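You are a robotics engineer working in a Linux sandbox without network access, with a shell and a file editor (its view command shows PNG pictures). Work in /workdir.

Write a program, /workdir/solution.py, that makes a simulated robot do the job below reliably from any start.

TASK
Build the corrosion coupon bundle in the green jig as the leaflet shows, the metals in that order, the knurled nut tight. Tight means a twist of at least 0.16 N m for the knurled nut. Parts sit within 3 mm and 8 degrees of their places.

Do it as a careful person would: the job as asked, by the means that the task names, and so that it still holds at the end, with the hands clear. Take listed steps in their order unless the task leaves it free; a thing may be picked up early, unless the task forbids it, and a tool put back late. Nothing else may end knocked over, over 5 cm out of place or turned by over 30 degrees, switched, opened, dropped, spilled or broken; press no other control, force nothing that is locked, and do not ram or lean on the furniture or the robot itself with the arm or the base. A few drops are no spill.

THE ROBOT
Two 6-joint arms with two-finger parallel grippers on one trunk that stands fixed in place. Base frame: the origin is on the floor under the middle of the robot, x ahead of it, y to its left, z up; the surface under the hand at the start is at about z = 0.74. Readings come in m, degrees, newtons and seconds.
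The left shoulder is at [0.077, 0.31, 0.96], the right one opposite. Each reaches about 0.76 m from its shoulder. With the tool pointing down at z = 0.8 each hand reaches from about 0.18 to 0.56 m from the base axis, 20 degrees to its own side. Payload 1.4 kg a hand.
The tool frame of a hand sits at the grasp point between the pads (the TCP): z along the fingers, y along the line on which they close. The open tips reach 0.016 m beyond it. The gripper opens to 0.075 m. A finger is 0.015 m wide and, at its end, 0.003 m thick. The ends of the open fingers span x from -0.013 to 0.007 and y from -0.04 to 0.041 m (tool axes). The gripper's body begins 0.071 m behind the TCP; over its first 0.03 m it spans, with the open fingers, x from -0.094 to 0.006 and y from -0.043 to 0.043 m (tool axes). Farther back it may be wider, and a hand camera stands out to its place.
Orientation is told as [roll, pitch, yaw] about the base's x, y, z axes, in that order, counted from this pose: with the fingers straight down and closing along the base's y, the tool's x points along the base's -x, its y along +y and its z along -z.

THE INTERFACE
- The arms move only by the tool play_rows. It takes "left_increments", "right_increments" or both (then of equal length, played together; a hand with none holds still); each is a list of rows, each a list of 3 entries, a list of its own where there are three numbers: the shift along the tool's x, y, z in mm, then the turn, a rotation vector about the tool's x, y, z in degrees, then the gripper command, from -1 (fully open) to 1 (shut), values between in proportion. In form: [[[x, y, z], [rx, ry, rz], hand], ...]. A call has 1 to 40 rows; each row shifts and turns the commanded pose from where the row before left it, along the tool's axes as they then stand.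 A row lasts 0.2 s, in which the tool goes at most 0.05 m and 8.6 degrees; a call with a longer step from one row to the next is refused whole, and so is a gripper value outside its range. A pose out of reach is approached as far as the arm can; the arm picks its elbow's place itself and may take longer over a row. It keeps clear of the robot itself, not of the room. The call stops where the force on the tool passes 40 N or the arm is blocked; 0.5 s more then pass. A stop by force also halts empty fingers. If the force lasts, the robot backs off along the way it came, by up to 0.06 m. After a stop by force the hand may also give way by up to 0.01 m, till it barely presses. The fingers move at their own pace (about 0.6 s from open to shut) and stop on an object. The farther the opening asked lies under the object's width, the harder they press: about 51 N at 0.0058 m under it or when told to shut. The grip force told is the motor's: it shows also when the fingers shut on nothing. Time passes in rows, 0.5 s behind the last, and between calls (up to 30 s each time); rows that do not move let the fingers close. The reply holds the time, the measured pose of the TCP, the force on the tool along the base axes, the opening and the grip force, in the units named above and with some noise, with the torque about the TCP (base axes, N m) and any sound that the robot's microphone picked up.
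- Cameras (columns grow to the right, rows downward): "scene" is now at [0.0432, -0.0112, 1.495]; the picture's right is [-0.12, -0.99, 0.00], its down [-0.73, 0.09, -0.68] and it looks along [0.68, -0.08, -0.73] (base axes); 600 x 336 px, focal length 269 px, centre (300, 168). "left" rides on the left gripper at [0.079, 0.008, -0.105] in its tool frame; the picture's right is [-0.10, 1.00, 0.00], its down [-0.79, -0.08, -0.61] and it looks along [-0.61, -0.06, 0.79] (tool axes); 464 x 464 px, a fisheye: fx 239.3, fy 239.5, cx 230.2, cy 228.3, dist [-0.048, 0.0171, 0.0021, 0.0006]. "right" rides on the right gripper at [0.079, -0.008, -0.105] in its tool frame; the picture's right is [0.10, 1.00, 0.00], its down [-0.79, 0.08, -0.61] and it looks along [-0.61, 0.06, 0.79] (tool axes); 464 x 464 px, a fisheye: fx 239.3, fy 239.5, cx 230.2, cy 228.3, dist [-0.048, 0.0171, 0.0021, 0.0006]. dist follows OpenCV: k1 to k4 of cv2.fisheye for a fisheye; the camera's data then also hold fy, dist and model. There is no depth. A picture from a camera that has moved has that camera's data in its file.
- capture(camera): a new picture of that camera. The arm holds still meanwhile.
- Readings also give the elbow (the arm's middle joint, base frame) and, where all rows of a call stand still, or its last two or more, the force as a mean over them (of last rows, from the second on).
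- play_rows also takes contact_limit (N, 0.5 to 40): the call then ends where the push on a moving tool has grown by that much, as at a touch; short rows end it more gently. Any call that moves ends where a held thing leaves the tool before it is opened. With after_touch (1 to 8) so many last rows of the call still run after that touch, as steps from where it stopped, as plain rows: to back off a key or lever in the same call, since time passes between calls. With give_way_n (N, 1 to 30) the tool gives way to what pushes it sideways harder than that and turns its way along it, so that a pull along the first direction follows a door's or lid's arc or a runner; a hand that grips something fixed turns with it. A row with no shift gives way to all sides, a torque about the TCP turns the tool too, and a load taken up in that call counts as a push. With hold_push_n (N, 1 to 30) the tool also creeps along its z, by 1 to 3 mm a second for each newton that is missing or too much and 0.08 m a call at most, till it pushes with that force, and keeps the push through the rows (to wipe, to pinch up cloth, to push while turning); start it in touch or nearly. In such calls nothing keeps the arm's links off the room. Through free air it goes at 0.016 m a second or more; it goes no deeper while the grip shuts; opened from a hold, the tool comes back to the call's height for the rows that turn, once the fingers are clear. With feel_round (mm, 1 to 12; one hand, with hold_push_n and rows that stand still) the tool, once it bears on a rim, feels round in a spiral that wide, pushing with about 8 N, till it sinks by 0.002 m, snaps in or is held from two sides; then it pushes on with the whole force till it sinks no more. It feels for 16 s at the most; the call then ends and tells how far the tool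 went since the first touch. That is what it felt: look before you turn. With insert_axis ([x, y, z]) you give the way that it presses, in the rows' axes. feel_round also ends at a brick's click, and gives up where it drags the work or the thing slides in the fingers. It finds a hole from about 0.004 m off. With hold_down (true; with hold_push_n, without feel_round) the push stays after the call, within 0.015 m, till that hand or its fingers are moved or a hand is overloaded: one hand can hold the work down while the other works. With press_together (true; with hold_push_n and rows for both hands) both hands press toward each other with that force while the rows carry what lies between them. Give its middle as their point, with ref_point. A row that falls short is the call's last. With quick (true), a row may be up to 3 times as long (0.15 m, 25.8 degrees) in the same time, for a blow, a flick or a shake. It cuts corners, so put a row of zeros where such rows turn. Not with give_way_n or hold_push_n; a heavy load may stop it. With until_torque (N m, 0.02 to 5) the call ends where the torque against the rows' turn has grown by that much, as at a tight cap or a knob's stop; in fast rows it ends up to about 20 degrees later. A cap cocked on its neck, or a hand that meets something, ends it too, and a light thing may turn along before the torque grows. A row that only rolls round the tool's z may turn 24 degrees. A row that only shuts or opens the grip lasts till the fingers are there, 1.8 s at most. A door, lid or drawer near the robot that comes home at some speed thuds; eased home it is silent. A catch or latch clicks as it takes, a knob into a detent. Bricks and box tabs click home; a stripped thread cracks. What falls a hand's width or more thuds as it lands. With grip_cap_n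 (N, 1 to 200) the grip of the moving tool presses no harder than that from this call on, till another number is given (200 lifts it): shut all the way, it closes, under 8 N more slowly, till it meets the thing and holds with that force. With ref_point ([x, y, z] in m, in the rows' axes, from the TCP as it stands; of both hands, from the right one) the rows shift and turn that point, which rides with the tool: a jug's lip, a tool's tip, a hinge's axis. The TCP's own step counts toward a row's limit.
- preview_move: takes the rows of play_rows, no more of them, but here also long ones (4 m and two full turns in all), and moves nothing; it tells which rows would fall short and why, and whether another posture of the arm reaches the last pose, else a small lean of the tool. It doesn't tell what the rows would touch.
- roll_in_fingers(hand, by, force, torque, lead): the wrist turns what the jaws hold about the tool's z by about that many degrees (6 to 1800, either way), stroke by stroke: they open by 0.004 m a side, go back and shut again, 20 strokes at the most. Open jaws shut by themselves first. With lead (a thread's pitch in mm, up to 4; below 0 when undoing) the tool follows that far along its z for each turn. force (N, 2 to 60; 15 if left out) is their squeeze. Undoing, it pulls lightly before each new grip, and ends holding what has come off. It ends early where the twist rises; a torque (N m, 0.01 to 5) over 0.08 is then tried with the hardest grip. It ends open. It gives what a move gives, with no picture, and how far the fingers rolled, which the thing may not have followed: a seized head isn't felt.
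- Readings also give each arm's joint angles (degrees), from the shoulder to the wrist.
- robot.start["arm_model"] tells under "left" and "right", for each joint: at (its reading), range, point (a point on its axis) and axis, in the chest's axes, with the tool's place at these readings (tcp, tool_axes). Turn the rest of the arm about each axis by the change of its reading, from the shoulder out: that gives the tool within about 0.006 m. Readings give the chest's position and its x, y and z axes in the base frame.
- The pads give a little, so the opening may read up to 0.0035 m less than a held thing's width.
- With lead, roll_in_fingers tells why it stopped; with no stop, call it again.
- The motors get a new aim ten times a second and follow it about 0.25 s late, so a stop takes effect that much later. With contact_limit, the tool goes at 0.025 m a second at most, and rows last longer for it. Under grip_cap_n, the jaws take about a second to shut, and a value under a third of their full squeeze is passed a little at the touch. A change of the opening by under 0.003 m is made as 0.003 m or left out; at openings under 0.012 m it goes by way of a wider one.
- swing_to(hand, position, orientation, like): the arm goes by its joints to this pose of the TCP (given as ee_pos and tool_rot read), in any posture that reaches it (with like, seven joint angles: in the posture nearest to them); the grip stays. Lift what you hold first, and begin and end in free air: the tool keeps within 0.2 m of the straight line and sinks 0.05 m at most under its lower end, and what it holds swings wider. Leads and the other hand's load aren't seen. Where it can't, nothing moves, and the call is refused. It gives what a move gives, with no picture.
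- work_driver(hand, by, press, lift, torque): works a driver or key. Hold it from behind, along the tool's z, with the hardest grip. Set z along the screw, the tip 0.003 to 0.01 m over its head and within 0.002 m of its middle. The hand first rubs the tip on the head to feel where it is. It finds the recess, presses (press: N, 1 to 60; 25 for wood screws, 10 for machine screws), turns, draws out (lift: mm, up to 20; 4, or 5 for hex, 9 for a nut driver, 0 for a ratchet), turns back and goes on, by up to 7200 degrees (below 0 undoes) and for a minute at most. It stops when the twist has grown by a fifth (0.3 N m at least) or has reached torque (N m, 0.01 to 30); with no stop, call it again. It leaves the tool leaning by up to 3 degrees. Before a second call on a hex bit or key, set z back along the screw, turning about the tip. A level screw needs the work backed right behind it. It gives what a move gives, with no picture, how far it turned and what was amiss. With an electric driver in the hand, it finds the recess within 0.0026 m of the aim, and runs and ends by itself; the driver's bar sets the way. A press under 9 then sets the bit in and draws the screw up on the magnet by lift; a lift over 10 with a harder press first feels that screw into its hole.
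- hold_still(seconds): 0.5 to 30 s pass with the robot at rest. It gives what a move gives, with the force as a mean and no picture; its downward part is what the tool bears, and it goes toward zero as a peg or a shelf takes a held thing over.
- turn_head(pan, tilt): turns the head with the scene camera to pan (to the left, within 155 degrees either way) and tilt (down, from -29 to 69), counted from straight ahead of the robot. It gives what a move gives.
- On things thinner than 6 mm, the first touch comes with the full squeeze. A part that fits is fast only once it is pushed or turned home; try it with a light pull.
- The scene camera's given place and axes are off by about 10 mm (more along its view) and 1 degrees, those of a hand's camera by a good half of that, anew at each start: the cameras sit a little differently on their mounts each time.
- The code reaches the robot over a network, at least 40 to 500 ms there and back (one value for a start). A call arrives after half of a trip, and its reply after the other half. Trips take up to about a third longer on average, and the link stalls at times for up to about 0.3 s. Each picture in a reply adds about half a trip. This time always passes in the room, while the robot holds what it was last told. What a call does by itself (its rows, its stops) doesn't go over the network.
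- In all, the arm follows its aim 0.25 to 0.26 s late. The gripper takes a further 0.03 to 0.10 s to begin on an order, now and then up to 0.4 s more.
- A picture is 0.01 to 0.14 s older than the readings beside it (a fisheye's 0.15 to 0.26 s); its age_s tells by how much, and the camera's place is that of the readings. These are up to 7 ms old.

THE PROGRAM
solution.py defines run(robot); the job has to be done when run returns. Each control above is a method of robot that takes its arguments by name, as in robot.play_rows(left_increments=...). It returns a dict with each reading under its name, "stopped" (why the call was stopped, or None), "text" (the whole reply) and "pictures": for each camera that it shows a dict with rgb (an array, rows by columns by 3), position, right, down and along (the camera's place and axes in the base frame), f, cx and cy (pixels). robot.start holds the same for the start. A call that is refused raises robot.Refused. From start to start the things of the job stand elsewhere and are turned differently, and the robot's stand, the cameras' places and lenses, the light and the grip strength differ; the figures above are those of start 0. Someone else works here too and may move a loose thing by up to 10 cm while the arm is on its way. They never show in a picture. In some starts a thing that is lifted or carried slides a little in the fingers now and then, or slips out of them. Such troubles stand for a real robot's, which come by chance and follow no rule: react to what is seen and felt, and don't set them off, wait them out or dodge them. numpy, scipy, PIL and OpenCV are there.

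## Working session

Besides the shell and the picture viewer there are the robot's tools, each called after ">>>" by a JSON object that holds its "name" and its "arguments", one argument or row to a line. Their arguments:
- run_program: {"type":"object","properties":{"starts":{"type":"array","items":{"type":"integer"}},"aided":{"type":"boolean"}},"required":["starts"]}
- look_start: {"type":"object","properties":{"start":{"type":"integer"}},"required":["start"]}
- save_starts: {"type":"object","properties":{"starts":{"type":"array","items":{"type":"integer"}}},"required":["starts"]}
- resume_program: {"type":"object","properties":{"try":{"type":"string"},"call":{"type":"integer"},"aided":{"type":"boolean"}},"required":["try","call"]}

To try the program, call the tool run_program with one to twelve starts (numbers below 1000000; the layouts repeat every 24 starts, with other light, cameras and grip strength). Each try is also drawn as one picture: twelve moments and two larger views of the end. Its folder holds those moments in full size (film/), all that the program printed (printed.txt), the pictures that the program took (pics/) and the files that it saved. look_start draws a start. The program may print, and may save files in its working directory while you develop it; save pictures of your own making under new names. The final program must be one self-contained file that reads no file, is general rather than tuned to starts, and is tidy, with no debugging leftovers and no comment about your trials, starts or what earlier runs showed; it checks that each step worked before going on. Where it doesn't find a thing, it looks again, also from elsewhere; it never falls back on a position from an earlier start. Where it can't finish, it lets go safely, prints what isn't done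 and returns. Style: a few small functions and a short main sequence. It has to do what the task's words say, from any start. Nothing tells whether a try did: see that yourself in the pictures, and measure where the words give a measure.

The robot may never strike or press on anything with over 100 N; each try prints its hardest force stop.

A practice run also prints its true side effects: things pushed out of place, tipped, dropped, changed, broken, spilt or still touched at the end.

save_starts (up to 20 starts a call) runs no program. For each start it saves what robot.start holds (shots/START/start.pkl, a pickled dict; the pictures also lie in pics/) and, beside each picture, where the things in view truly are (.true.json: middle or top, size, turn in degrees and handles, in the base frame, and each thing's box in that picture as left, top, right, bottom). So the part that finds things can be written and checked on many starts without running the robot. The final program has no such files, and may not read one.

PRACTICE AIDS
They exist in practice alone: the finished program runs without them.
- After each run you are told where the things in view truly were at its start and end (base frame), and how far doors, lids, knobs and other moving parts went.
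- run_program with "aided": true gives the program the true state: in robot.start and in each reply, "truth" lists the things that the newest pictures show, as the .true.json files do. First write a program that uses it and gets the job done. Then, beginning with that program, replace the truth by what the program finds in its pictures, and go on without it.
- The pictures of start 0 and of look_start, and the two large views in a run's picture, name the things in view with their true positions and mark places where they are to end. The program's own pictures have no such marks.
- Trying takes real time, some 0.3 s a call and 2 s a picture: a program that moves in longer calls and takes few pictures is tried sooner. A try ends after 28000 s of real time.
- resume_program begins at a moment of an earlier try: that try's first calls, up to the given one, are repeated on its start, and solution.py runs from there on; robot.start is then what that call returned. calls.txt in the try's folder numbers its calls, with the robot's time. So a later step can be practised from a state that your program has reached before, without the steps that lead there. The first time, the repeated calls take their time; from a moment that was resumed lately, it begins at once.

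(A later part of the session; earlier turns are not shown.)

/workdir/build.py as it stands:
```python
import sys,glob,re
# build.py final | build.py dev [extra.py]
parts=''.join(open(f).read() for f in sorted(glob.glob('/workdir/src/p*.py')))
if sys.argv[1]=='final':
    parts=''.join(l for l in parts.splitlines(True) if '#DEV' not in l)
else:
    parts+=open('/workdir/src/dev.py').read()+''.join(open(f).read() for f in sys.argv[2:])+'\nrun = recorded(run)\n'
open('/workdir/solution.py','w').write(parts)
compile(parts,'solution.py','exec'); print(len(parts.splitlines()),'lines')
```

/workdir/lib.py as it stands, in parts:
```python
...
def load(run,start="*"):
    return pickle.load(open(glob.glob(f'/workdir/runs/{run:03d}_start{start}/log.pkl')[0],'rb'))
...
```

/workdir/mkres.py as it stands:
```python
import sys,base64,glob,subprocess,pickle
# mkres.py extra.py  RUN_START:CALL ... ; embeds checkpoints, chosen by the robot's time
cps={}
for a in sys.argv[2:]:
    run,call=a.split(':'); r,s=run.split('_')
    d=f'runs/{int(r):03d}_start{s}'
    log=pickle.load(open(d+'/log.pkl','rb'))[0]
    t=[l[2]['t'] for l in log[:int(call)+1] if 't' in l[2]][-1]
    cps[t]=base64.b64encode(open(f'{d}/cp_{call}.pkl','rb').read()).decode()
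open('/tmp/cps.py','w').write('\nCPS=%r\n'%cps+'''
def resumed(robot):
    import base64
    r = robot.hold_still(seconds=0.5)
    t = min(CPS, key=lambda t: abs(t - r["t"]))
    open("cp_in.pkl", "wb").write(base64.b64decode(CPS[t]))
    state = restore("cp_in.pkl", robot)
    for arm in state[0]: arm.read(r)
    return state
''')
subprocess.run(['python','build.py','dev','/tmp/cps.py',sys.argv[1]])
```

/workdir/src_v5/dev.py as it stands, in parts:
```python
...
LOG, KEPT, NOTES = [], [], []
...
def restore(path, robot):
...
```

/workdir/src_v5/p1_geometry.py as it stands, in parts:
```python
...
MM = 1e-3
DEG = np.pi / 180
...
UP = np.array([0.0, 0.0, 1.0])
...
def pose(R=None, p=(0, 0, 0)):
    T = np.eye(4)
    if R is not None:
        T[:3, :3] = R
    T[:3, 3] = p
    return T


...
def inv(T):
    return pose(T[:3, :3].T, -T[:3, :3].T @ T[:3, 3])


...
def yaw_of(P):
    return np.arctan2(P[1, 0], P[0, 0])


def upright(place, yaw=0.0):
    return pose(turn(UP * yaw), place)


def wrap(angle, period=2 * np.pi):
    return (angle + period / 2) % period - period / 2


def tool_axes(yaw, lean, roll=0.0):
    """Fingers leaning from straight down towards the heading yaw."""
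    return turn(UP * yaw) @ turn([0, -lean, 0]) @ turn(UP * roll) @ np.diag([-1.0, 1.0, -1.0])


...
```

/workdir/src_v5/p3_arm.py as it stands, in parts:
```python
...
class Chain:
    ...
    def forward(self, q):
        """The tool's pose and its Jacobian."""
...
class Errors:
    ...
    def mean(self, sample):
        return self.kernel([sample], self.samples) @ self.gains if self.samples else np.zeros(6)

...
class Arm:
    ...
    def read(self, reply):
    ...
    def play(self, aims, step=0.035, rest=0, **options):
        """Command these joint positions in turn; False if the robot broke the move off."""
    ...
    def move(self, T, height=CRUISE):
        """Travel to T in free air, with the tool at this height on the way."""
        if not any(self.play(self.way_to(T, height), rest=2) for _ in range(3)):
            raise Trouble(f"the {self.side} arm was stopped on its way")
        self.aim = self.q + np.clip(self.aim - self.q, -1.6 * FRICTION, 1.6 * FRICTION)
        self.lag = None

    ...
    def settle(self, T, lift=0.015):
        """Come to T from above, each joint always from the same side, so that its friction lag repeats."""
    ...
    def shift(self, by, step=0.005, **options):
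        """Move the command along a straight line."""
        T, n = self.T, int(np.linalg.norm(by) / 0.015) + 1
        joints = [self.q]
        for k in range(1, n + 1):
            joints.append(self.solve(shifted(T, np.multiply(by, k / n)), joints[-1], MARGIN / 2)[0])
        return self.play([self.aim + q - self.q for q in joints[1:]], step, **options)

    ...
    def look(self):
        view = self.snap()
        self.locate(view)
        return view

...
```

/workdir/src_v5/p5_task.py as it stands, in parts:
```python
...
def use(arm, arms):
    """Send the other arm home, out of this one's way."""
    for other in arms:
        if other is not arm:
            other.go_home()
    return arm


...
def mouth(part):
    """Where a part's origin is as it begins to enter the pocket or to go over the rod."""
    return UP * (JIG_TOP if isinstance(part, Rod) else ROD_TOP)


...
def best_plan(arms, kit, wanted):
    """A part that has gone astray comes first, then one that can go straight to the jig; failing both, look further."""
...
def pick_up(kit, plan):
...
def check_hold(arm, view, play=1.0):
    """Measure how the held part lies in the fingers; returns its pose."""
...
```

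```bash
cd /workdir && grep -v -E "\] (fit|locate)" runs/025_start87/notes.txt | awk -F'[][]' '$2>=325 && $2<=440' | cut -c1-170
```

```text
[328] hover [ 3.3 -3.3 -2.4 -2.3 -5.7  0.4]
[330] hover [-1.8 -2.  -5.3 -4.8  4.2 -1.2]
[332] hover [-0.   1.2  3.2 -1.4  0.9 -5.5]
[334] gripped 49.6 0.9 [  6.8 173.2  18.5] [  5.9 179.1  23.1]
[335] hold 0.82 [-2.8  0.1 14.9] true-est iron  [ 0.3 -4.7  1.9] tilt 1
[338] hold 1.0 [-3.   0.1 15. ] true-est iron  [-4.9 -0.7  1. ] tilt 0
[340] hold 0.97 [-3.   0.1 15. ] true-est iron  [-4.9 -0.4  1.9] tilt 1
[340] over [-0.6 -3.   4.6] [-7.6  5.4 -7.3]
[342] hold 0.97 [-3.   0.1 15. ] true-est iron  [-4.7  0.3  1.7] tilt 1
[342] over [ 1.1 -0.7  4.8] [ 2.  -5.1 -3.1]
[344] hold 0.99 [-3.   0.1 15. ] true-est iron  [-5.2 -0.3  1.7] tilt 0
[344] over [ 0.6 -0.   4.8] [ 0.4  1.8 -3.4]
[347] entered 0 [ 4.1  1.  -1.9] 5.5
[348] hold 0.97 [-2.4  0.  14.2] true-est iron  [-4.1 -0.6  1.4] tilt 1
[348] BLOCKED [ 3.5  1.2 -0.9]
[350] hold 0.98 [-2.4  0.  14.2] true-est iron  [-4.1 -0.2  1.6] tilt 1
[350] over [-0.4 -0.1  3.9] [ 0.8 -2.9 -2.4]
[352] entered 1 [ 3.7  1.1 -0.9] 3.4
[353] hold 0.95 [-2.2  0.  13.8] true-est iron  [-3.8  0.3  1.2] tilt 2
[353] BLOCKED [ 3.2  1.3 -0.7]
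[355] hold 0.98 [-2.2  0.  13.9] true-est iron  [-2.8  0.1  1. ] tilt 0
[355] over [0.2 0.5 4.5] [-1.3  6.1  2.4]
[358] entered 2 [ 5.4  0.3 -1.4] 5.0
[359] hold 0.97 [-1.9  0.  13.5] true-est iron  [-2.5  0.4  1.2] tilt 2
[359] BLOCKED [ 4.9  1.3 -0.7]
[361] hold 0.97 [-2.   0.  13.5] true-est iron  [-2.9 -0.1  0.8] tilt 1
[363] hold 0.97 [-2.  -0.  13.5] true-est iron  [-3.1  0.2  1.2] tilt 1
[363] over [-1.3 -1.3  5.4] [-6.3 -5.5 -5.8]
[365] hold 0.98 [-2.  -0.  13.5] true-est iron  [-3.4  0.3  1.1] tilt 1
[365] over [ 0.1 -0.3  4.4] [ 2.4  0.4 -2.7]
[367] entered 3 [ 4.   1.4 -0.6] 3.8
[368] hold 0.97 [-1.9 -0.  13.5] true-est iron  [-3.3 -0.4  1.1] tilt 2
[368] BLOCKED [ 3.9  1.4 -0.6]
[370] hold 0.95 [-1.9 -0.  13.5] true-est iron  [-2.7 -0.2  1.1] tilt 1
[370] over [0.4 0.2 4.4] [-3.2  2.7 -2.2]
[373] entered 4 [ 6.2  0.8 -0.9] 4.6
[374] hold 0.97 [-1.8 -0.  13.2] true-est iron  [-2.8  0.4  1.2] tilt 2
[374] BLOCKED [ 5.5  1.6 -0.7]
[376] hold 0.94 [-1.8 -0.  13.2] true-est iron  [-2.5 -0.6  1.1] tilt 1
[376] over [ 0.2 -1.5  4.4] [ 0.9 -3.6 -4.5]
[378] hold 0.98 [-1.8 -0.  13.3] true-est iron  [-3.1 -0.6  0.3] tilt 1
[378] over [-0.3  0.5  4.2] [-1.8  1.3 -1.8]
[380] entered 5 [ 3.6  0.9 -0.6] 3.1
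[381] hold 0.93 [-1.8 -0.  13.4] true-est iron  [-2.9  0.2  1.1] tilt 1
[381] BLOCKED [ 3.6  1.8 -0.6]
[383] hold 0.99 [-1.9 -0.  13.4] true-est iron  [-2.6  0.5  0.5] tilt 1
[385] hold 0.98 [-1.9 -0.  13.4] true-est iron  [-2.4  0.1  0.4] tilt 1
[385] over [-0.9 -1.1  6.1] [-5.  -2.  -6.4]
[387] hold 0.94 [-1.9 -0.  13.4] true-est iron  [-2.6 -0.4  0.5] tilt 1
[387] over [ 0.4 -0.5  4. ] [-2.  -1.7 -2.2]
[389] entered 6 [ 3.7  1.1 -0.6] 3.7
[390] hold 0.98 [-1.9 -0.  13.4] true-est iron  [-2.8 -0.4  1.1] tilt 2
[390] BLOCKED [ 3.5  1.5 -0.6]
[392] hold 0.97 [-1.9 -0.  13.4] true-est iron  [-3.2 -0.6  0.6] tilt 1
[392] over [-0.  -0.3  4.9] [ 3.  -1.1  0.1]
[394] entered 7 [ 5.   1.4 -0.7] 4.9
[395] hold 0.94 [-1.9 -0.  13.4] true-est iron  [-2.3 -0.3  1.1] tilt 2
[395] BLOCKED [ 5.1  1.4 -0.6]
[397] hold 0.97 [-1.9 -0.  13.4] true-est iron  [-2.6  0.3  1.1] tilt 1
[397] over [-0.7 -0.2  3.4] [ 1.1  1.4 -0.3]
[399] entered 8 [ 4.7  1.8 -1. ] 3.7
[400] hold 0.98 [-1.8 -0.  13.3] true-est iron  [-3.   0.3  1.1] tilt 2
[400] BLOCKED [ 4.8  1.8 -0.6]
[402] hold 0.99 [-1.9 -0.  13.4] true-est iron  [-2.5  0.4  0.2] tilt 1
[404] hold 0.97 [-1.9 -0.  13.4] true-est iron  [-2.5  0.2  1.1] tilt 1
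[404] over [-1.8 -1.2  4.4] [-2.7  1.5 -6. ]
[406] hold 0.99 [-1.9 -0.1 13.4] true-est iron  [-2.8 -0.2  1.3] tilt 1
[406] over [-0.6  0.2  4.2] [-1.1  3.6 -2.8]
[408] entered 9 [ 4.4  1.4 -0.6] 3.6
[409] hold 0.95 [-1.8 -0.1 13.3] true-est iron  [-2.6  0.3  1.1] tilt 2
[409] BLOCKED [ 4.3  1.7 -0.6]
[411] hold 0.95 [-1.8 -0.1 13.4] true-est iron  [-2.5 -0.4  1. ] tilt 1
[411] over [ 1.1 -0.6  4.5] [ 0.4 -4.2  0.5]
[413] hold 0.93 [-1.9 -0.1 13.4] true-est iron  [-2.5 -0.3  1.1] tilt 1
[413] over [-0.9 -0.7  4.4] [ 0.4  2.2 -0.7]
[415] entered 10 [ 5.1  1.5 -0.6] 4.3
[416] hold 0.98 [-1.9 -0.1 13.4] true-est iron  [-2.5  0.   1.1] tilt 2
[416] BLOCKED [ 5.1  2.  -0.6]
[418] hold 0.98 [-1.9 -0.1 13.5] true-est iron  [-2.5 -0.4  1.3] tilt 1
[418] over [-0.9  0.4  5.2] [-1.3  1.1 -1.1]
[419] entered 11 [ 4.5  0.8 -0.6] 2.4
[420] hold 0.97 [-1.9 -0.1 13.5] true-est iron  [-3.5 -0.1  1.1] tilt 2
[420] BLOCKED [ 4.1  2.2 -0.6]
[422] hold 0.99 [-1.9 -0.1 13.5] true-est iron  [-2.7  0.2  0.9] tilt 1
[424] hold 0.97 [-2.  -0.1 13.5] true-est iron  [-3.2 -0.6  1.1] tilt 1
[424] over [-1.5 -1.5  5.4] [-7.   2.4 -6.2]
[426] hold 0.97 [-2.  -0.1 13.5] true-est iron  [-3.2 -0.2  1.1] tilt 1
[426] over [ 0.4 -0.8  4.4] [ 2.1 -1.6 -3.1]
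[428] entered 12 [ 4.8  2.3 -0.7] 4.8
[429] hold 0.98 [-1.8 -0.  13.3] true-est iron  [-2.3 -0.3  1.2] tilt 2
[429] BLOCKED [ 4.6  2.2 -0.7]
[431] hold 0.98 [-1.8 -0.  13.3] true-est iron  [-2.7  0.2  0.9] tilt 1
[431] over [-1.  -0.3  3.6] [-0.2 -1.4 -1.2]
[433] entered 13 [ 4.1  1.1 -0.6] 4.5
[434] hold 0.98 [-1.8 -0.  13.3] true-est iron  [-2.7 -0.4  1.1] tilt 2
[434] BLOCKED [ 4.   1.3 -0.6]
[436] hold 0.95 [-1.8 -0.1 13.3] true-est iron  [-2.6 -0.   0.7] tilt 1
[436] over [ 0.9 -0.   3.8] [ 0.2 -3.5  1.2]
[439] entered 14 [ 0.6 -0.2 -5.6] 1.7
[440] lowered [ 2.9 -0.  67.2] -1.2 64 2.6
```

```bash
cd /workdir && export OMP_NUM_THREADS=1 && python - <<'E'
from lib import *
np.set_printoptions(precision=2)
log,kept=load(25,87)
arms,kit,steps,w=restore('runs/025_start87/cp_42.pkl',None)
for n in list(range(340,353))+list(range(405,420))+list(range(430,442)):
    name,k,r=log[n]
    if name!='play_rows': continue
    side='left' if 'left_increments' in k else 'right'
    arm=arms[side=='right']; q0=arm.q.copy(); arm.read(r)
    rows=k[side+'_increments']; d=np.sum([x[0] for x in rows],0)
    print(n,side,len(rows),'cmd base',arm.reading[:3,:3]@d,'pos',np.array(r[side+'_ee_pos'])*1000,'dq',(arm.q-q0)/DEG,'F',r[side+'_contact_force'])
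print(arm.q/DEG); print(arm.chain.forward(arm.q)[1][:3]*DEG/MM)
E
```

```text
341 right 12 cmd base [ 0.35  2.75 -0.36] pos [494.2 -98.3 858.3] dq [ 43.92   1.44  12.86 -44.06  14.63  28.06] F [-1.0, -0.2, 1.6]
343 right 12 cmd base [-0.31  0.33  1.  ] pos [493.8 -97.8 858.4] dq [ 0.03  0.22 -0.54  0.71 -0.12  0.05] F [-0.2, -0.1, 1.8]
345 right 4 cmd base [-0.79  0.29 -6.78] pos [492.7 -97.6 852.2] dq [ 0.08  0.36  0.96 -1.32 -0.01 -0.02] F [-0.3, -0.4, 2.5]
346 right 2 cmd base [-0.04  0.09 -2.  ] pos [494.8 -96.9 851.8] dq [ 0.01  0.15  0.07 -0.72  0.14  0.03] F [0.3, 0.2, 3.9]
347 right 2 cmd base [-0.03  0.09 -2.  ] pos [496.9 -96.3 851.5] dq [-0.    0.13  0.07 -0.71  0.14  0.02] F [-0.6, -0.4, 5.5]
349 right 12 cmd base [ 1.17 -0.61  9.13] pos [493.3 -97.7 856.8] dq [-0.03 -0.79 -0.33  1.82 -0.26 -0.16] F [-0.4, -1.1, 1.8]
351 right 3 cmd base [ 0.29  0.35 -5.97] pos [494.  -97.5 852. ] dq [-0.04  0.55  0.33 -0.9  -0.06  0.04] F [-0.1, -0.9, 2.0]
352 right 2 cmd base [-0.03  0.08 -2.02] pos [497.1 -96.2 851.8] dq [ 0.06  0.11  0.24 -1.27  0.26 -0.04] F [-0.9, 0.2, 3.4]
405 right 12 cmd base [ 1.7   1.08 -0.17] pos [494.  -97.8 857.2] dq [-0.31 -0.8  -0.36  1.72 -1.11 -1.  ] F [-4.7, -2.8, -0.4]
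407 right 4 cmd base [ 0.44 -0.06 -6.46] pos [496.6 -96.8 852.1] dq [ 0.03  0.63  0.51 -1.73  0.19  0.02] F [1.5, 0.4, 2.4]
408 right 2 cmd base [-0.03  0.05 -2.08] pos [498.5 -96.5 851.7] dq [ 0.    0.04  0.29 -0.91  0.23  0.08] F [0.6, -0.6, 3.6]
410 right 12 cmd base [ 0.1  -0.35  8.57] pos [495.7 -98.8 857.1] dq [-0.24 -0.67 -0.64  2.11 -0.55 -0.47] F [0.1, 0.1, 0.9]
412 right 12 cmd base [-0.47  0.4  -0.02] pos [493.6 -98.8 857.1] dq [ 0.07 -0.14  0.06  0.48 -0.08  0.25] F [0.2, -0.5, 1.9]
414 right 4 cmd base [ 0.71  0.85 -6.66] pos [496.3 -97.2 851.9] dq [ 0.03  0.73  0.35 -1.65  0.   -0.04] F [-1.2, -0.8, 4.5]
415 right 2 cmd base [-0.03  0.04 -2.09] pos [499.1 -96.6 851.5] dq [-0.02  0.22 -0.01 -0.81  0.22  0.07] F [-2.1, -0.4, 4.3]
417 right 12 cmd base [-0.23 -0.83  8.73] pos [493.7 -97.9 858.1] dq [ 0.13 -0.96 -0.54  2.62 -0.07 -0.  ] F [0.6, -0.8, 1.6]
419 right 4 cmd base [ 0.74 -0.31 -7.55] pos [498.7 -97.5 851.7] dq [-0.16  0.99  0.34 -2.16  0.19 -0.03] F [-3.2, -0.9, 2.4]
430 right 12 cmd base [ 0.8  -0.46  8.7 ] pos [493.8 -98.4 856.3] dq [ 0.05 -1.05  0.3   1.26 -0.39 -0.23] F [-0.3, -0.8, 2.2]
432 right 3 cmd base [ 0.88  0.34 -5.82] pos [497.1 -97.7 851.7] dq [-0.03  0.77  0.11 -1.36  0.2   0.01] F [0.7, 0.2, 3.9]
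433 right 2 cmd base [-0.04  0.02 -2.09] pos [498.5 -97.1 851.6] dq [ 0.    0.04  0.14 -0.62  0.04 -0.03] F [-1.6, -1.2, 4.5]
435 right 12 cmd base [-0.08 -0.35  8.39] pos [495.8 -98.1 856.5] dq [-0.06 -0.52 -0.71  2.   -0.35 -0.25] F [0.3, -0.8, 1.0]
437 right 4 cmd base [-1.07  0.1  -6.1 ] pos [495.2 -97.8 851.2] dq [ 0.09  0.35  0.8  -1.22  0.09  0.05] F [-0.8, -0.5, 2.3]
438 right 2 cmd base [-0.06  0.01 -2.09] pos [495.  -98.  848.6] dq [-0.01  0.19  0.35 -0.54 -0.01 -0.01] F [0.6, 0.2, 2.1]
439 right 2 cmd base [-0.06  0.01 -2.09] pos [495.2 -98.2 846.6] dq [-0.02  0.22  0.15 -0.35  0.04  0.07] F [0.1, -1.2, 1.7]
440 right 9 cmd base [ -0.85  -0.01 -31.76] pos [495.7 -98.  816. ] dq [ 0.05  3.3   2.46 -5.8   0.16  0.02] F [0.7, -0.3, 2.6]
441 right 1 cmd base [0. 0. 0.] pos [495.6 -97.9 815.7] dq [ 0.01  0.02  0.05 -0.09 -0.05 -0.08] F [-1.5, -0.8, 1.7]
[ 27.02  35.72  99.82  13.01 102.35  24.41]
[[-3.2  -2.29 -5.7  -3.59  1.06  0.03]
 [ 7.74 -1.05 -2.6  -1.64 -2.71  0.77]
 [ 0.   -8.03 -5.34 -1.59  0.26  0.04]]
```

```bash
cd /workdir && grep -l feel_round *.py src*/*.py runs/*/solution.py runs/*/calls.txt 2>/dev/null; for r in 018 019 020 021 022 025; do cat runs/${r}_*/notes.txt | grep -E "\] entered" | awk -v r=$r '{n[$3]++} END{printf "%s:",r; for(k=0;k<15;k++) printf " %d",n[k]; print ""}'; done; for d in runs/025_*; do echo $d $(awk '/PLAN/{p=$3" "$4; for(i=1;i<=NF;i++) if($i=="lean/yaw/end") l=$(i+1)" "$(i+2)} /\] entered/{a=$3} /lowered/{if(a>0) printf "%s %s:%d; ",p,l,a}' $d/notes.txt); done
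```

```text
e3.py
runs/011_start9/solution.py
018: 128 36 4 2 1 1 1 0 0 0 0 0 0 0 0
019: 0 0 0 0 0 0 0 0 0 0 0 0 0 0 0
020: 40 2 2 0 0 0 0 0 0 0 0 0 0 0 0
021: 0 0 0 0 0 0 0 0 0 0 0 0 0 0 0
022: 64 5 2 1 0 0 0 0 0 0 0 0 0 0 0
025: 166 19 4 3 2 1 1 1 1 1 1 1 1 1 1
runs/025_start73 knurled nut [18. -0.:1;
runs/025_start75 iron coupon [ 12.:1; aluminium coupon [12. 90.:1; knurled nut [ 15.:1;
runs/025_start78 tie rod [ 6.:1; end plate [ 9.:4; spacer [-101.2 [ 9.:1;
runs/025_start80 lead coupon [ 9.:1;
runs/025_start81 brass coupon [ 6.:2; knurled nut [ 6.:3;
runs/025_start83 lead coupon [ 33.:1;
runs/025_start84
runs/025_start85 spacer [-188.7 [18. 60.:1; lead coupon [6. 0.1:1; brass coupon [ 6.:1; end plate [ 6.:1;
runs/025_start86 end plate [12. 90.:1;
runs/025_start87 iron coupon [33. 90.:14;
runs/025_start89 spacer [-101.9 [ 18.:1;
runs/025_start92 spacer [-92.8 [12. 30.:1;
```

```bash
cd /workdir && cat e3.py | head -70; cat runs/011_start9/printed.txt | head -40; grep -v -E "\] (fit|locate)" runs/025_start78/notes.txt | awk -F'[][]' '$2>=71 && $2<=127' | cut -c1-150
```

```text
def run(robot):
    kit, (L, a) = setup(robot)
    yaw, lean = 15 * DEG, 15 * DEG
    T = grasp(ROD_STAND, yaw, lean, 0.070, 0.004)
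    a.opening = 0.03
    a.move(shifted(T, UP * 0.04)); v = a.look()
    for k in range(2):
        a.settle(T); v = a.look(); note("err", gap(a.T, T) / MM)
    a.set_opening(0)
    v = a.look(); P, share = fit_part(v, ROD, pose(None, ROD_STAND), np.array([.2, .2, .1, 10, 10, 10]) * MM)
    grip = inv(a.T) @ P
    a.shift(UP * 0.04, rest=2)
    goal = pose(None, [0, 0, 0.023])
    a.move(shifted(goal @ inv(grip), UP * 0.01), 0.2)
    def refit(spread=(1.5, 1.5, .1, 20, 20, 100)):
        nonlocal grip
        v = a.look()
        P, share = fit_part(v, ROD, a.T @ grip, np.array(spread) * MM); grip = inv(a.T) @ P
        return P
    refit()
    for how in ["plain"] * 5 + ["spiral"] * 4 + ["feel"] * 3:
        for k in range(2):
            a.settle(goal @ inv(grip)); P = refit()
            if np.linalg.norm(P[:2, 3]) < 0.7 * MM: break
        note("ERR", gap(P, goal) / MM, force(a))
        if how == "feel":
            axis = (a.T[:3, :3].T @ -UP).tolist()
            a.play([], rest=2, hold_push_n=5, feel_round=3, insert_axis=axis); note(a.reply["text"].split("]")[-1], a.reply["stopped"])
            a.aim = a.q.copy()
        else:
            a.shift(-UP * (P[2, 3] - 0.0175), 0.002, rest=1)
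            if how == "spiral":
                note("before", (a.T @ grip)[:3, 3] / MM, force(a))
                spiral(a, 0.0025)
            a.shift(-UP * 0.001, 0.002, rest=1)
        P = refit()
        note("RESULT", how, gap(P, np.eye(4)) / MM, force(a))
        if how == "feel" and P[2, 3] < 0.018: break
        a.shift(UP * (0.03 - P[2, 3]))
    if P[2, 3] < 0.018:
        for k in range(4):
            a.shift(-UP * 0.003, 0.002, rest=1); note("down", (a.T @ grip)[:3, 3] / MM, force(a))
            if force(a)[2] > 6: break
        a.set_opening(0.02); a.look()
        a.shift(UP * 0.04, rest=2); v = a.look()
        a.move(pose(tool_axes(60 * DEG, 35 * DEG), [0, 0, 0.14])); a.look()
        a.move(pose(tool_axes(0 * DEG, 25 * DEG), [0.05, 0, 0.14])); a.look()
calls 108 real s 174 cpu 4
[71] SEATED tie rod 0.84 true-est tie r [ 0.  -0.1  0. ] tilt 1
[71] CHECKPOINT 121
[71] PLAN end plate [   6. -185.   24.] right 118 lean/yaw/end [ 9. 90.  0.] 51 False
[75] hover [ 0.  -0.1 -0.8  0.4  3.1 -0.7]
[77] gripped 49.8 2.2 [   6.5 -189.5   21.2] [   5.7 -184.5   23.6]
[78] hold 0.91 [ 2.2 -0.  12.2] true-est end p [-0.4  0.   0.5] tilt 0
[81] hold 0.93 [ 2.4 -0.  12.2] true-est end p [-0.6 -0.9 -1.2] tilt 1
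[83] hold 0.91 [ 2.4 -0.  12.2] true-est end p [-0.6  0.1 -0. ] tilt 1
[83] over [-3.4 -1.   0.5] [-9.2 11.8 -1.5]
[85] hold 0.92 [ 2.3 -0.  12.2] true-est end p [-0.6 -0.2 -0.1] tilt 0
[85] over [2.6 1.4 9.6] [  2.1 -12.2  -6.8]
[87] hold 0.89 [ 2.3  0.  12.2] true-est end p [-0.   0.2 -0.1] tilt 1
[87] over [-0.  -2.   2.6] [-1.9  5.3  1.8]
[90] entered 0 [ 0.5  2.6 -0.8] 6.9
[91] hold 0.94 [ 2.1 -0.  12.6] true-est end p [-1.1 -0.6  0.9] tilt 0
[91] BLOCKED [ 1.1  2.7 -0.4]
[93] hold 0.93 [ 2.1  0.  12.6] true-est end p [-0.7 -0.3  0.2] tilt 1
[93] over [-0.3  1.4  4.3] [ 0.2 -0.5  1.2]
[95] hold 0.92 [ 2.   0.  12.6] true-est end p [-0.5 -0.3  0.7] tilt 1
[95] over [ 1.4 -1.6  6.8] [3.  0.  0.2]
[97] hold 0.91 [ 2.   0.  12.6] true-est end p [-0.7 -0.1  0.7] tilt 1
[97] over [-0.3  0.2  2.8] [ 0.9  3.8 -1.3]
[99] entered 1 [-0.1  0.  -0.4] 4.3
[100] hold 0.94 [ 1.8  0.  12.9] true-est end p [-1.2 -0.1  0.9] tilt 1
[100] BLOCKED [ 0.1  0.3 -0.4]
[102] hold 0.92 [ 1.8  0.1 12.9] true-est end p [-1.2 -0.7  0.3] tilt 1
[102] over [ 0.2 -0.1  4.2] [-4.5  0.3  0.9]
[104] entered 2 [ 0.1 -0.6 -0.7] 4.2
[105] hold 0.93 [ 1.7  0.1 13. ] true-est end p [-1.3 -0.6  1. ] tilt 1
[105] BLOCKED [ 0.3 -0.2 -0.5]
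[107] hold 0.96 [ 1.7  0.1 13. ] true-est end p [-2.2 -0.8  1.5] tilt 0
[109] hold 0.89 [ 1.7  0.1 13.1] true-est end p [-1.5 -0.2  1.3] tilt 1
[109] over [0.1 0.1 7.2] [-1.1  2.5 -2.1]
[111] hold 0.92 [ 1.7  0.1 13.1] true-est end p [-1.1 -0.3  0.5] tilt 1
[111] over [-1.3 -0.8  1. ] [-3.7  8.2  2.8]
[113] hold 0.94 [ 1.7  0.1 13.1] true-est end p [-1.5 -0.1  1.1] tilt 1
[113] over [0.1 1.  3.4] [-3.5  0.7 -0.2]
[114] entered 3 [-1.6 -0.5 -0.8] 4.0
[115] hold 0.94 [ 1.6  0.1 13.1] true-est end p [-0.7 -0.2  1.1] tilt 1
[115] BLOCKED [-1.7  0.1 -0.6]
[117] hold 0.92 [ 1.7  0.1 13.1] true-est end p [-1.2 -0.7  1. ] tilt 1
[117] over [-2.1 -2.4  2.5] [-1.9  8.4 -0.9]
[119] hold 0.93 [ 1.6  0.1 13.1] true-est end p [-0.8 -0.5  0.4] tilt 0
[119] over [0.5 0.5 5.1] [ 3.4 -7.3 -3. ]
[123] entered 4 [ 1.9  0.7 -5.5] 0.6
[124] lowered [ 0.3 -0.9 23.8] -1.3 20 0.6
[127] SEATED end plate 0.69 true-est end p [-0.3  0.4  0.5] tilt 0
[127] CHECKPOINT 202
[127] PLAN spacer [-101.2   18.5    0.6] right 12 lean/yaw/end [ 9. 45.  0.] 14 True
```

```bash
cd /workdir && grep -v -E "\] (fit|locate)" runs/011_start9/notes.txt | cut -c1-400 | tail -50; grep -n "def spiral" -A14 runs/011_start9/solution.py
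```

```text
[7] mount 1.0 [ 2.6 -0.  -0.1  0.1  5.8  0.7]
[15] err [-0.4 -0.5 -2.1 -3.   3.8  2.8]
[17] err [-1.1  0.  -0.2  1.7  2.8 -0.2]
[26] ERR [ 1.6  0.3  0.5  6.9 -8.3 21.8] [1.  0.5 0.2]
[29] RESULT plain [  1.9   0.6  18.5   7.4 -16.9  28. ] [0.1 0.1 1.4]
[32] ERR [ 0.7  0.2  1.6  6.6 -5.9 20.2] [ 0.3 -1.   1.1]
[35] RESULT plain [ 0.8  0.2 15.2  9.6 -8.8 25.9] [ 0.3 -0.4  1.3]
[40] ERR [ 0.9 -1.4  0.4 -5.3 -0.7 -6.7] [-0.1 -1.3  1.7]
[43] RESULT plain [ 1.2  0.1 16.4  3.6 -3.  -3. ] [ 1.1 -0.8  1.6]
[46] ERR [ 0.2  0.5 -0.7 -2.1 -0.6  1.5] [-0.4 -0.1  1.1]
[49] RESULT plain [ 1.1  0.2 17.5 -0.2 -4.4  2.8] [-1.  -0.1  1.9]
[52] ERR [-0.  -0.4 -0.1 -0.5 -0.7  3.1] [ 0.3 -0.9  1.5]
[55] RESULT plain [ 1.3  0.3 16.7  6.9 -7.1 14.2] [ 0.2 -1.1  1.3]
[60] ERR [ 0.4 -0.2  0.2 -8.8 -7.8 13.7] [-1.2  1.   1.7]
[61] before [ 1.3 -0.1 17.2] [0.4 0.1 1.4]
[64] RESULT spiral [  1.5   0.1  12.8 -13.5 -13.   -1.6] [-4.4 -3.1 -0.3]
[69] ERR [-0.7 -0.7 -2.2  2.8  0.6 18.7] [ 2.  -0.4  0.8]
[70] before [ 0.  -0.9 18.4] [-3.4 -0.8 -0.1]
[73] RESULT spiral [ 1.6  0.4 17.   2.2 -7.  13.1] [-1.5 -0.4  0.2]
[78] ERR [ -0.3  -0.6  -2.4  -4.   -0.4 -20. ] [0.9 0.7 0.7]
[79] before [ 0.2 -0.2 18.2] [1. 0. 1.]
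[82] RESULT spiral [  1.4   0.5  16.5   1.9  -4.2 -15.8] [-1.7 -1.5  0.2]
[87] ERR [-1.1 -0.1 -1.7 -3.4  1.4 11. ] [0.8 0.5 1.5]
[88] before [-0.7  0.3 18.7] [-4.8 -2.5  0.6]
[91] RESULT spiral [ 1.3  0.3 16.8 -4.6 -7.7 -8.1] [ 1.7 -0.1  1.5]
[96] ERR [ 1.   0.4  0.1  4.3  0.1 -0.9] [-0.5 -1.   1.8]
[97]  None
[98] RESULT feel [ 1.7  0.1  8.1  1.2  3.9 32.7] [ 3.2  3.3 10.3]
[99] down [ 1.6 -0.2  7.5] [ 1.9  1.  13.5]
809:def spiral(a, radius, turns=3, n=30, down=0):
810-    T, q0 = a.T, a.q
811-    aims = []
812-    for s in np.linspace(0, 1, n):
813-        r = radius * min(1, 0.3 + s, (1 - s) * 8)
814-        aims.append(a.aim + a.solve(shifted(T, heading(2 * np.pi * turns * s) * r - UP * down * s), q0, MARGIN / 2)[0] - q0)
815-    a.play(aims, rest=1)
816-
817-def run(robot):
818-    kit, (L, a) = setup(robot)
819-    yaw, lean = 15 * DEG, 15 * DEG
820-    T = grasp(ROD_STAND, yaw, lean, 0.070, 0.004)
821-    a.opening = 0.03
822-    a.move(shifted(T, UP * 0.04)); v = a.look()
823-    for k in range(2):
```

```bash
cd /workdir && export OMP_NUM_THREADS=1 && grep -E "CHECKPOINT|PLAN|FERRY" runs/025_start87/notes.txt | cut -c1-120 && cat > feel_t.py <<'E'

def run(robot):
    arms, kit, steps, wanted = resumed(robot)
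    plan = best_plan(arms, kit, wanted)
    arm = use(plan.arm, arms)
    pick_up(kit, plan)
    part, aim, yaw = arm.held, mouth(arm.held), plan.yaw
    turned = yaw + yaw_of(arm.T @ arm.grip) - yaw_of(arm.T @ pose(tool_axes(0, 0)))
    if not isinstance(part, Ring):
        turned -= wrap(turned, np.pi / 3 if isinstance(part, Rod) else np.pi)
    def hand_for(place):
        return upright(place, turned) @ inv(arm.grip)
    arm.move(hand_for(mouth(part) + UP * 0.022))
    check_hold(arm, arm.look())
    for off in ((2, 0), (-2, 0), (0, 2), (0, -2), (2, 2), (-2, -2), (-3, 1), (1, -3)):
        for rise in (0.007, 0.0045):
            arm.settle(hand_for(aim + UP * rise + np.r_[off, 0] * MM))
            P = check_hold(arm, arm.look())
        free = arm.push
        arm.shift(UP * (aim[2] - 0.001 - P[2, 3]), 0.002)
        a, t = (arm.T @ arm.grip)[:3, 3] - aim, arm.reply["t"]
        arm.play([], rest=2, hold_push_n=3, feel_round=3, insert_axis=(arm.reading[:3, :3].T @ -UP).tolist())
        text, stopped, F = arm.reply["text"].split("]")[-1], arm.reply["stopped"], arm.reply[arm.side + "_contact_force"]
        arm.aim = arm.q.copy()
        b, t = (arm.T @ arm.grip)[:3, 3] - aim, arm.reply["t"] - t
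        P = check_hold(arm, arm.look())
        print(off, a / MM, "->", b / MM, "t %.1f" % t, F, stopped, repr(text[:200]), NOTES[-1])
        arm.shift(UP * (aim[2] + 0.012 - P[2, 3]), rest=2)
E
python mkres.py feel_t.py 25_87:324
```

```text
[42] CHECKPOINT 78
[42] PLAN tie rod [   6. -125.    3.] right 8 lean/yaw/end [ 6. -0.  0.] 6 False
[67] CHECKPOINT 119
[67] PLAN end plate [   6. -185.   24.] right 118 lean/yaw/end [  9. -90.   0.] 51 False
[91] CHECKPOINT 162
[91] PLAN spacer [-124.8 -269.9    0.5] right 13 lean/yaw/end [  9. -15.   0.] 14 True
[114] CHECKPOINT 215
[114] FERRY copper coupon [  6. 235.  24.] left 105 lean/yaw/end [  6. -90.   0.] 51 False
[132] PLAN copper coupon [-152.9  120.4    0. ] right 14 lean/yaw/end [ 9. -0.  0.] 51 True
[161] CHECKPOINT 317
[161] PLAN spacer [ -54.2 -371.8    0.1] right 13 lean/yaw/end [  9. -30.   0.] 14 True
[186] CHECKPOINT 370
[186] FERRY lead coupon [  6. 119.  24.] left 113 lean/yaw/end [ 15. -90.   0.] 51 False
[204] PLAN lead coupon [-152.2  120.     0. ] right 14 lean/yaw/end [ 9.  -0.6  0. ] 51 True
[232] CHECKPOINT 464
[232] PLAN spacer [ 69.6 -52.6   0.1] right 19 lean/yaw/end [15. 15.  0.] 14 True
[259] CHECKPOINT 516
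[259] FERRY brass coupon [  6. 351.  24.] left 106 lean/yaw/end [  6. -90.   0.] 51 False
[278] PLAN brass coupon [-149.7  120.     0. ] right 14 lean/yaw/end [ 9.  -0.1  0. ] 51 True
[301] CHECKPOINT 609
[301] PLAN spacer [126.1 -17.5   0. ] right 35 lean/yaw/end [30. 30.  0.] 14 True
[324] CHECKPOINT 654
[324] PLAN iron coupon [  6. 177.  24.] right 139 lean/yaw/end [33. 90.  0.] 51 False
[443] CHECKPOINT 817
[443] PLAN spacer [127.7  16.   -0.1] right 39 lean/yaw/end [33. 45.  0.] 14 True
[468] CHECKPOINT 863
[468] FERRY aluminium coupon [  6. 293.  24.] left 106 lean/yaw/end [  6. -90.   0.] 51 False
[488] PLAN aluminium coupon [-148.5  119.9    0. ] right 14 lean/yaw/end [ 9.  -0.1  0. ] 51 True
[515] CHECKPOINT 958
[515] PLAN spacer [-40.8 419.6   0.2] left 42 lean/yaw/end [ 33.  -0. -45.] 14 True
[542] CHECKPOINT 1006
[542] PLAN end plate [   6. -243.   24.] right 117 lean/yaw/end [  9. -90.   0.] 51 False
[566] CHECKPOINT 1046
[566] PLAN knurled nut [-82.3 -56.    0.4] right 10 lean/yaw/end [ 9. 30. 15.] 26 True
[584] CHECKPOINT 1072
1791 lines
```

>>> {"name": "resume_program", "arguments": {
  "try": "025_start87",
  "call": 324,
  "aided": true
}}

```text
start 87: the program ran to its end; ended at 905 s after 77 calls; force stops 0; side effects: cb iron is still touched; picture: runs/027_start87/film.png
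truly, at the start (base frame, m): tie rod middle [0.511, -0.225, 0.79], turned -90.0 degrees; end plate middle [0.511, -0.285, 0.766], turned 0.0 degrees; spacer middle [0.38, -0.37, 0.744], turned -9.0 degrees; copper coupon middle [0.511, 0.135, 0.766], turned 0.0 degrees; lead coupon middle [0.511, 0.019, 0.766], turned 0.0 degrees; spacer middle [0.451, -0.472, 0.744], turned 148.0 degrees; brass coupon middle [0.511, 0.251, 0.766], turned 0.0 degrees; iron coupon middle [0.511, 0.077, 0.766], turned 0.0 degrees; spacer middle [0.464, 0.319, 0.744], turned 158.0 degrees; aluminium coupon middle [0.511, 0.193, 0.766], turned 0.0 degrees; end plate middle [0.511, -0.343, 0.766], turned 0.0 degrees; knurled nut middle [0.422, -0.156, 0.746], turned 98.0 degrees
truly, at the end (base frame, m): tie rod middle [0.505, -0.1, 0.795], turned -90.0 degrees; end plate middle [0.504, -0.1, 0.762], turned 92.0 degrees; spacer middle [0.505, -0.1, 0.767], turned 9.0 degrees; copper coupon middle [0.505, -0.1, 0.773], turned 88.0 degrees; spacer middle [0.633, -0.084, 0.744], turned 33.0 degrees; lead coupon middle [0.505, -0.1, 0.784], turned 88.0 degrees; spacer middle [0.505, -0.1, 0.778], turned 155.0 degrees; brass coupon middle [0.505, -0.1, 0.795], turned 88.0 degrees; spacer middle [0.505, -0.1, 0.789], turned -160.0 degrees; iron coupon middle [0.497, -0.103, 0.844], turned -90.0 degrees; spacer middle [0.464, 0.319, 0.744], turned 158.0 degrees; aluminium coupon middle [0.511, 0.193, 0.766], turned 0.0 degrees; spacer middle [0.505, -0.1, 0.801], turned -142.0 degrees; end plate middle [0.511, -0.343, 0.766], turned 0.0 degrees; knurled nut middle [0.422, -0.156, 0.746], turned 98.0 degrees
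(2, 0) [ 3.4 -0.8 -1.4] -> [  2.2  -4.3 -38.4] t 20.1 [4.1, 2.2, 5.1] None '' [20] hold 0.8 [-2.1 -0.  12.9] 
(-2, 0) [-6.1 -1.5  0.1] -> [-9.1  0.4 -0.6] t 16.9 [-3.8, -3.2, 4.0] None '' [28] hold 0.98 [-2.2  0.  12.9] 
(0, 2) [ 0.8  2.8 -0.4] -> [ 1.7  4.8 -0.8] t 17.5 [-2.9, -1.5, 4.1] None '' [36] hold 0.95 [-2.3  0.  12.9] 
(0, -2) [-0.1 -0.9 -0.6] -> [-0.6  1.3 -1. ] t 17.2 [-2.7, -2.4, 5.1] None '' [44] hold 0.94 [-2.3  0.  12.9] 
(2, 2) [0.1 0.7 0.2] -> [  2.4  -1.5 -36.9] t 20.4 [-0.2, 0.1, 3.5] None '' [52] hold 0.84 [-2.2  0.  12.9] 
(-2, -2) [-4.3 -6.3 -0.6] -> [-7.  -5.8 -0.9] t 17.0 [-1.1, -1.6, 3.2] None '' [60] hold 0.98 [-2.3  0.  13. ] 
(-3, 1) [-0.1  2.  -0.5] -> [ 0.8  5.4 -0.7] t 17.2 [-2.8, -2.2, 4.4] None '' [68] hold 0.97 [-2.4  0.  13. ] 
(1, -3) [-0.5 -2.  -0.3] -> [ 3.3  0.7 -1. ] t 17.5 [-4.3, -2.1, 6.1] None '' [76] hold 0.99 [-2.4  0.  13. ] 
calls 78 real s 1150 cpu 4
```

```bash
cd /workdir && export OMP_NUM_THREADS=1 && cat > d3.py <<'E'
import glob,re,numpy as np
np.set_printoptions(precision=1,suppress=True)
rows=[]
for f in sorted(glob.glob('runs/02[025]_*/notes.txt')):
    cur=None
    for l in open(f):
        vs=[[float(x) for x in v.split()] for v in re.findall(r'\[([-\d. e]+)\]',l[l.find(']')+1:]) ] if re.match(r'\[\d+\] (PLAN|hold|entered|over|lowered)',l) else []
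        if '] PLAN' in l: 
            a=vs[-1] if len(vs[-1])==3 else [vs[-1][0],0,0]
            cur=dict(f=f[5:17],name=l.split()[2],lean=a[0],end=a[2],holds=[],ent=[],lands='True' in l,last=None)
        elif cur and '] hold' in l and len(vs)>1: cur['last']=vs[1]
        elif cur and '] over' in l and not cur['ent'] and cur['last']: cur['holds'].append(cur['last'])
        elif cur and '] entered' in l: cur['ent'].append(vs[0])
        elif cur and '] lowered' in l:
            if cur['holds']: rows.append(cur)
            cur=None
def along(r):
    e=np.mean(r['holds'],0); c,s=np.cos(np.radians(r['end'])),np.sin(np.radians(r['end'])); return np.array([e[0]*c+e[1]*s,-e[0]*s+e[1]*c,e[2]])
for kind in ('plate-rack','plate-table','spacer','knurled','tie'):
    for lo,hi in ((0,13),(13,22),(22,40)):
        R=[r for r in rows if lo<=r['lean']<hi and (r['name']==kind or (r['name'] not in('spacer','knurled','tie') and kind==('plate-table' if r['lands'] else 'plate-rack')))]
        if R:
            E=np.array([along(r) for r in R]); print(kind,lo,hi,len(R),'mean',E.mean(0),'sd',E.std(0),'attempts',sorted(len(r['ent']) for r in R)[-6:])
print('blocked: est z, true-est z')
for r in rows:
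    if len(r['ent'])>1 and r['name']!='tie': print(r['f'],r['name'],r['lean'],np.array(r['ent'][0]),along(r),len(r['ent']))
E
python d3.py
```

```text
plate-rack 0 13 34 mean [-0.5 -0.2 -0.1] sd [0.2 0.2 0.3] attempts [2, 2, 2, 2, 4, 5]
plate-rack 13 22 23 mean [-0.4 -0.2  0.1] sd [0.5 0.3 0.3] attempts [1, 1, 1, 1, 1, 3]
plate-rack 22 40 27 mean [-0.7 -0.2  0.1] sd [1.  0.2 0.5] attempts [1, 1, 2, 3, 3, 15]
plate-table 0 13 39 mean [-0.8 -0.2  0.3] sd [0.3 0.3 0.4] attempts [1, 1, 2, 2, 2, 3]
plate-table 13 22 3 mean [-0.4 -0.1  0.2] sd [0.1 0.  0.2] attempts [1, 1, 1]
spacer 0 13 30 mean [-0.5 -0.2 -0.1] sd [0.8 0.3 0.8] attempts [1, 1, 1, 1, 2, 2]
spacer 13 22 33 mean [-0.4 -0.3 -0.1] sd [0.6 0.3 0.6] attempts [1, 1, 1, 1, 2, 2]
spacer 22 40 47 mean [-0.3 -0.3 -0.1] sd [0.4 0.4 0.3] attempts [1, 1, 1, 1, 2, 2]
knurled 0 13 7 mean [-0.5 -0.2 -0.2] sd [0.8 0.5 0.6] attempts [1, 1, 1, 1, 1, 4]
knurled 13 22 4 mean [-0.7 -0.3  0.3] sd [0.3 0.5 0.3] attempts [1, 1, 2, 2]
knurled 22 40 2 mean [-0.7 -0.2 -0.7] sd [0.4 0.2 0.6] attempts [1, 1]
tie 0 13 14 mean [ 0.   0.1 -0.5] sd [0.4 0.3 0.7] attempts [1, 1, 1, 1, 1, 2]
tie 13 22 5 mean [ 0.4 -0.2 -0.3] sd [0.2 0.3 0.3] attempts [1, 1, 1, 1, 1]
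tie 22 40 2 mean [ 0.2 -0.4 -0.8] sd [0.1 0.2 0. ] attempts [1, 1]
blocked: est z, true-est z
020_start0/n brass 30.0 [ 2.9 -1.5 -0.4] [0.3 0.2 0.2] 3
020_start0/n aluminium 30.0 [ 3.7 -1.2 -1.7] [-1.8  0.1  1. ] 3
022_start49/ end 18.0 [ 3.8  1.5 -0.5] [-0.5 -0.1  0. ] 3
022_start51/ brass 12.0 [-0.6 -0.  -0.4] [-0.7  0.3  0.2] 4
022_start51/ spacer 24.0 [ 5.7  4.7 -1.1] [-0.3 -0.7 -0.4] 2
022_start57/ end 6.0 [ 0.   0.4 -0.7] [-0.5 -0.6  0.2] 2
022_start61/ spacer 33.0 [ 3.8 -3.3 -0.8] [ 0.3 -0.3 -0.7] 2
025_start73/ knurled 18.0 [ 2.5  1.7 -1. ] [-0.4 -0.5 -0.2] 2
025_start75/ iron 12.0 [ 3.  -2.3 -2.5] [-0.5 -0.5  0.4] 2
025_start75/ aluminium 12.0 [ 0.4 -0.1 -0.7] [-0.9 -0.1  0. ] 2
025_start75/ knurled 15.0 [ 1.6 -1.3 -1.2] [-1.1  0.2  0.6] 2
025_start78/ end 9.0 [ 0.5  2.6 -0.8] [-0.4  0.  -0.1] 5
025_start78/ spacer 9.0 [ 1.3  1.2 -1.8] [-0.6 -0.5  0.1] 2
025_start80/ lead 9.0 [-0.5  0.3  0.3] [ 0.   1.1 -1.1] 2
025_start81/ brass 6.0 [-0.9 -0.3 -1.6] [-0.8 -0.5  0.9] 3
025_start81/ knurled 6.0 [-0.2 -0.2 -1.7] [-0.5 -1.   0.3] 4
025_start83/ lead 33.0 [ 7.2 -3.1 -0.5] [ 0.2 -0.6 -0.6] 2
025_start85/ spacer 18.0 [ 4.9  2.  -1.4] [-1.6 -0.4  0.6] 2
025_start85/ lead 6.0 [-0.6 -0.7 -1. ] [-0.9 -0.1  0. ] 2
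025_start85/ brass 6.0 [-0.5 -0.2 -1.3] [-0.8 -0.5  0. ] 2
025_start85/ end 6.0 [-0.6  0.2 -0.8] [-0.8 -0.1  0.1] 2
025_start86/ end 12.0 [0.6 0.5 0.3] [-0.5 -0.4 -0.8] 2
025_start87/ iron 33.0 [ 4.1  1.  -1.9] [-4.9 -0.1  1.8] 15
025_start89/ spacer 18.0 [ 0.5  0.6 -0.7] [-0.7 -0.2  0.1] 2
025_start92/ spacer 12.0 [ 0.5 -0.   2.7] [ 3.5 -0.2 -4.2] 2
```

```bash
cd /workdir && export OMP_NUM_THREADS=1 && python - <<'E'
import glob,re,numpy as np
np.set_printoptions(precision=2,suppress=True)
R=[];ok=[]
for f in sorted(glob.glob('runs/02[025]_*/notes.txt')):
    for l in open(f):
        if '] PLAN' in l:
            a=[float(x) for x in re.findall(r'\[([-\d. e]+)\]',l)[-1].split()]; end=np.radians(a[2] if len(a)==3 else 0); name=l.split()[2]
        if '] fit rod tip' in l:
            x=[float(v) for v in re.findall(r'\[([-\d. e]+)\]',l)[-1].split()]; sh=float(l.split()[4]); c,s=np.cos(end),np.sin(end)
            R.append([sh,x[0]*c+x[1]*s,-x[0]*s+x[1]*c])
        if '] over' in l: over=[float(v) for v in re.findall(r'\[([-\d. e]+)\]',l)[1].split()]
        if '] entered' in l and name!='tie' and 'start87' not in f:
            e=[float(v) for v in re.findall(r'\[([-\d. e]+)\]',l)[1].split()]; c,s=np.cos(end),np.sin(end)
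            ok.append([e[2]<-4,e[0]*c+e[1]*s,-e[0]*s+e[1]*c,over[0]*c+over[1]*s,-over[0]*s+over[1]*c])
R=np.array(R); g=R[:,0]>0.68; print(g.mean(),R[g].mean(0),R[g].std(0))
ok=np.array(ok); print('in',ok[ok[:,0]>0].mean(0),ok[ok[:,0]>0].std(0)); b=ok[ok[:,0]==0]; print(b[np.hypot(b[:,1],b[:,2])<2.5][:,1:])
E
```

```text
0.90625 [0.91 0.26 0.12] [0.09 0.55 0.27]
in [ 1.   -0.07  0.03 -0.16 -0.03] [0.   0.7  0.59 0.6  0.49]
[[-0.6   0.   -0.6   0.7 ]
 [ 0.6   0.   -0.4  -0.7 ]
 [ 0.    0.4   0.5   0.3 ]
 [ 0.4  -0.1   1.1  -0.4 ]
 [ 2.04 -0.33 -0.06  0.31]
 [-0.1   0.   -0.3   0.2 ]
 [ 0.1  -0.6   0.2  -0.1 ]
 [-1.6  -0.5   0.1   1.  ]
 [ 1.3   1.2  -0.6  -1.6 ]
 [-0.5   0.3  -0.1   0.6 ]
 [-0.9  -0.3   0.1   0.6 ]
 [ 0.3  -0.1  -0.5   0.1 ]
 [-0.27 -0.07  0.63 -0.71]
 [ 0.31 -0.06  0.06  0.31]
 [-0.91 -0.17  0.67 -0.04]
 [-0.6  -0.7   0.1   0.1 ]
 [-0.5  -0.2  -0.2   0.4 ]
 [-0.6   0.2   1.3  -0.  ]
 [ 0.6   0.5  -1.   -0.4 ]
 [ 0.5   0.6  -0.6   0.3 ]
 [ 0.5  -0.   -0.1  -0.1 ]]
```

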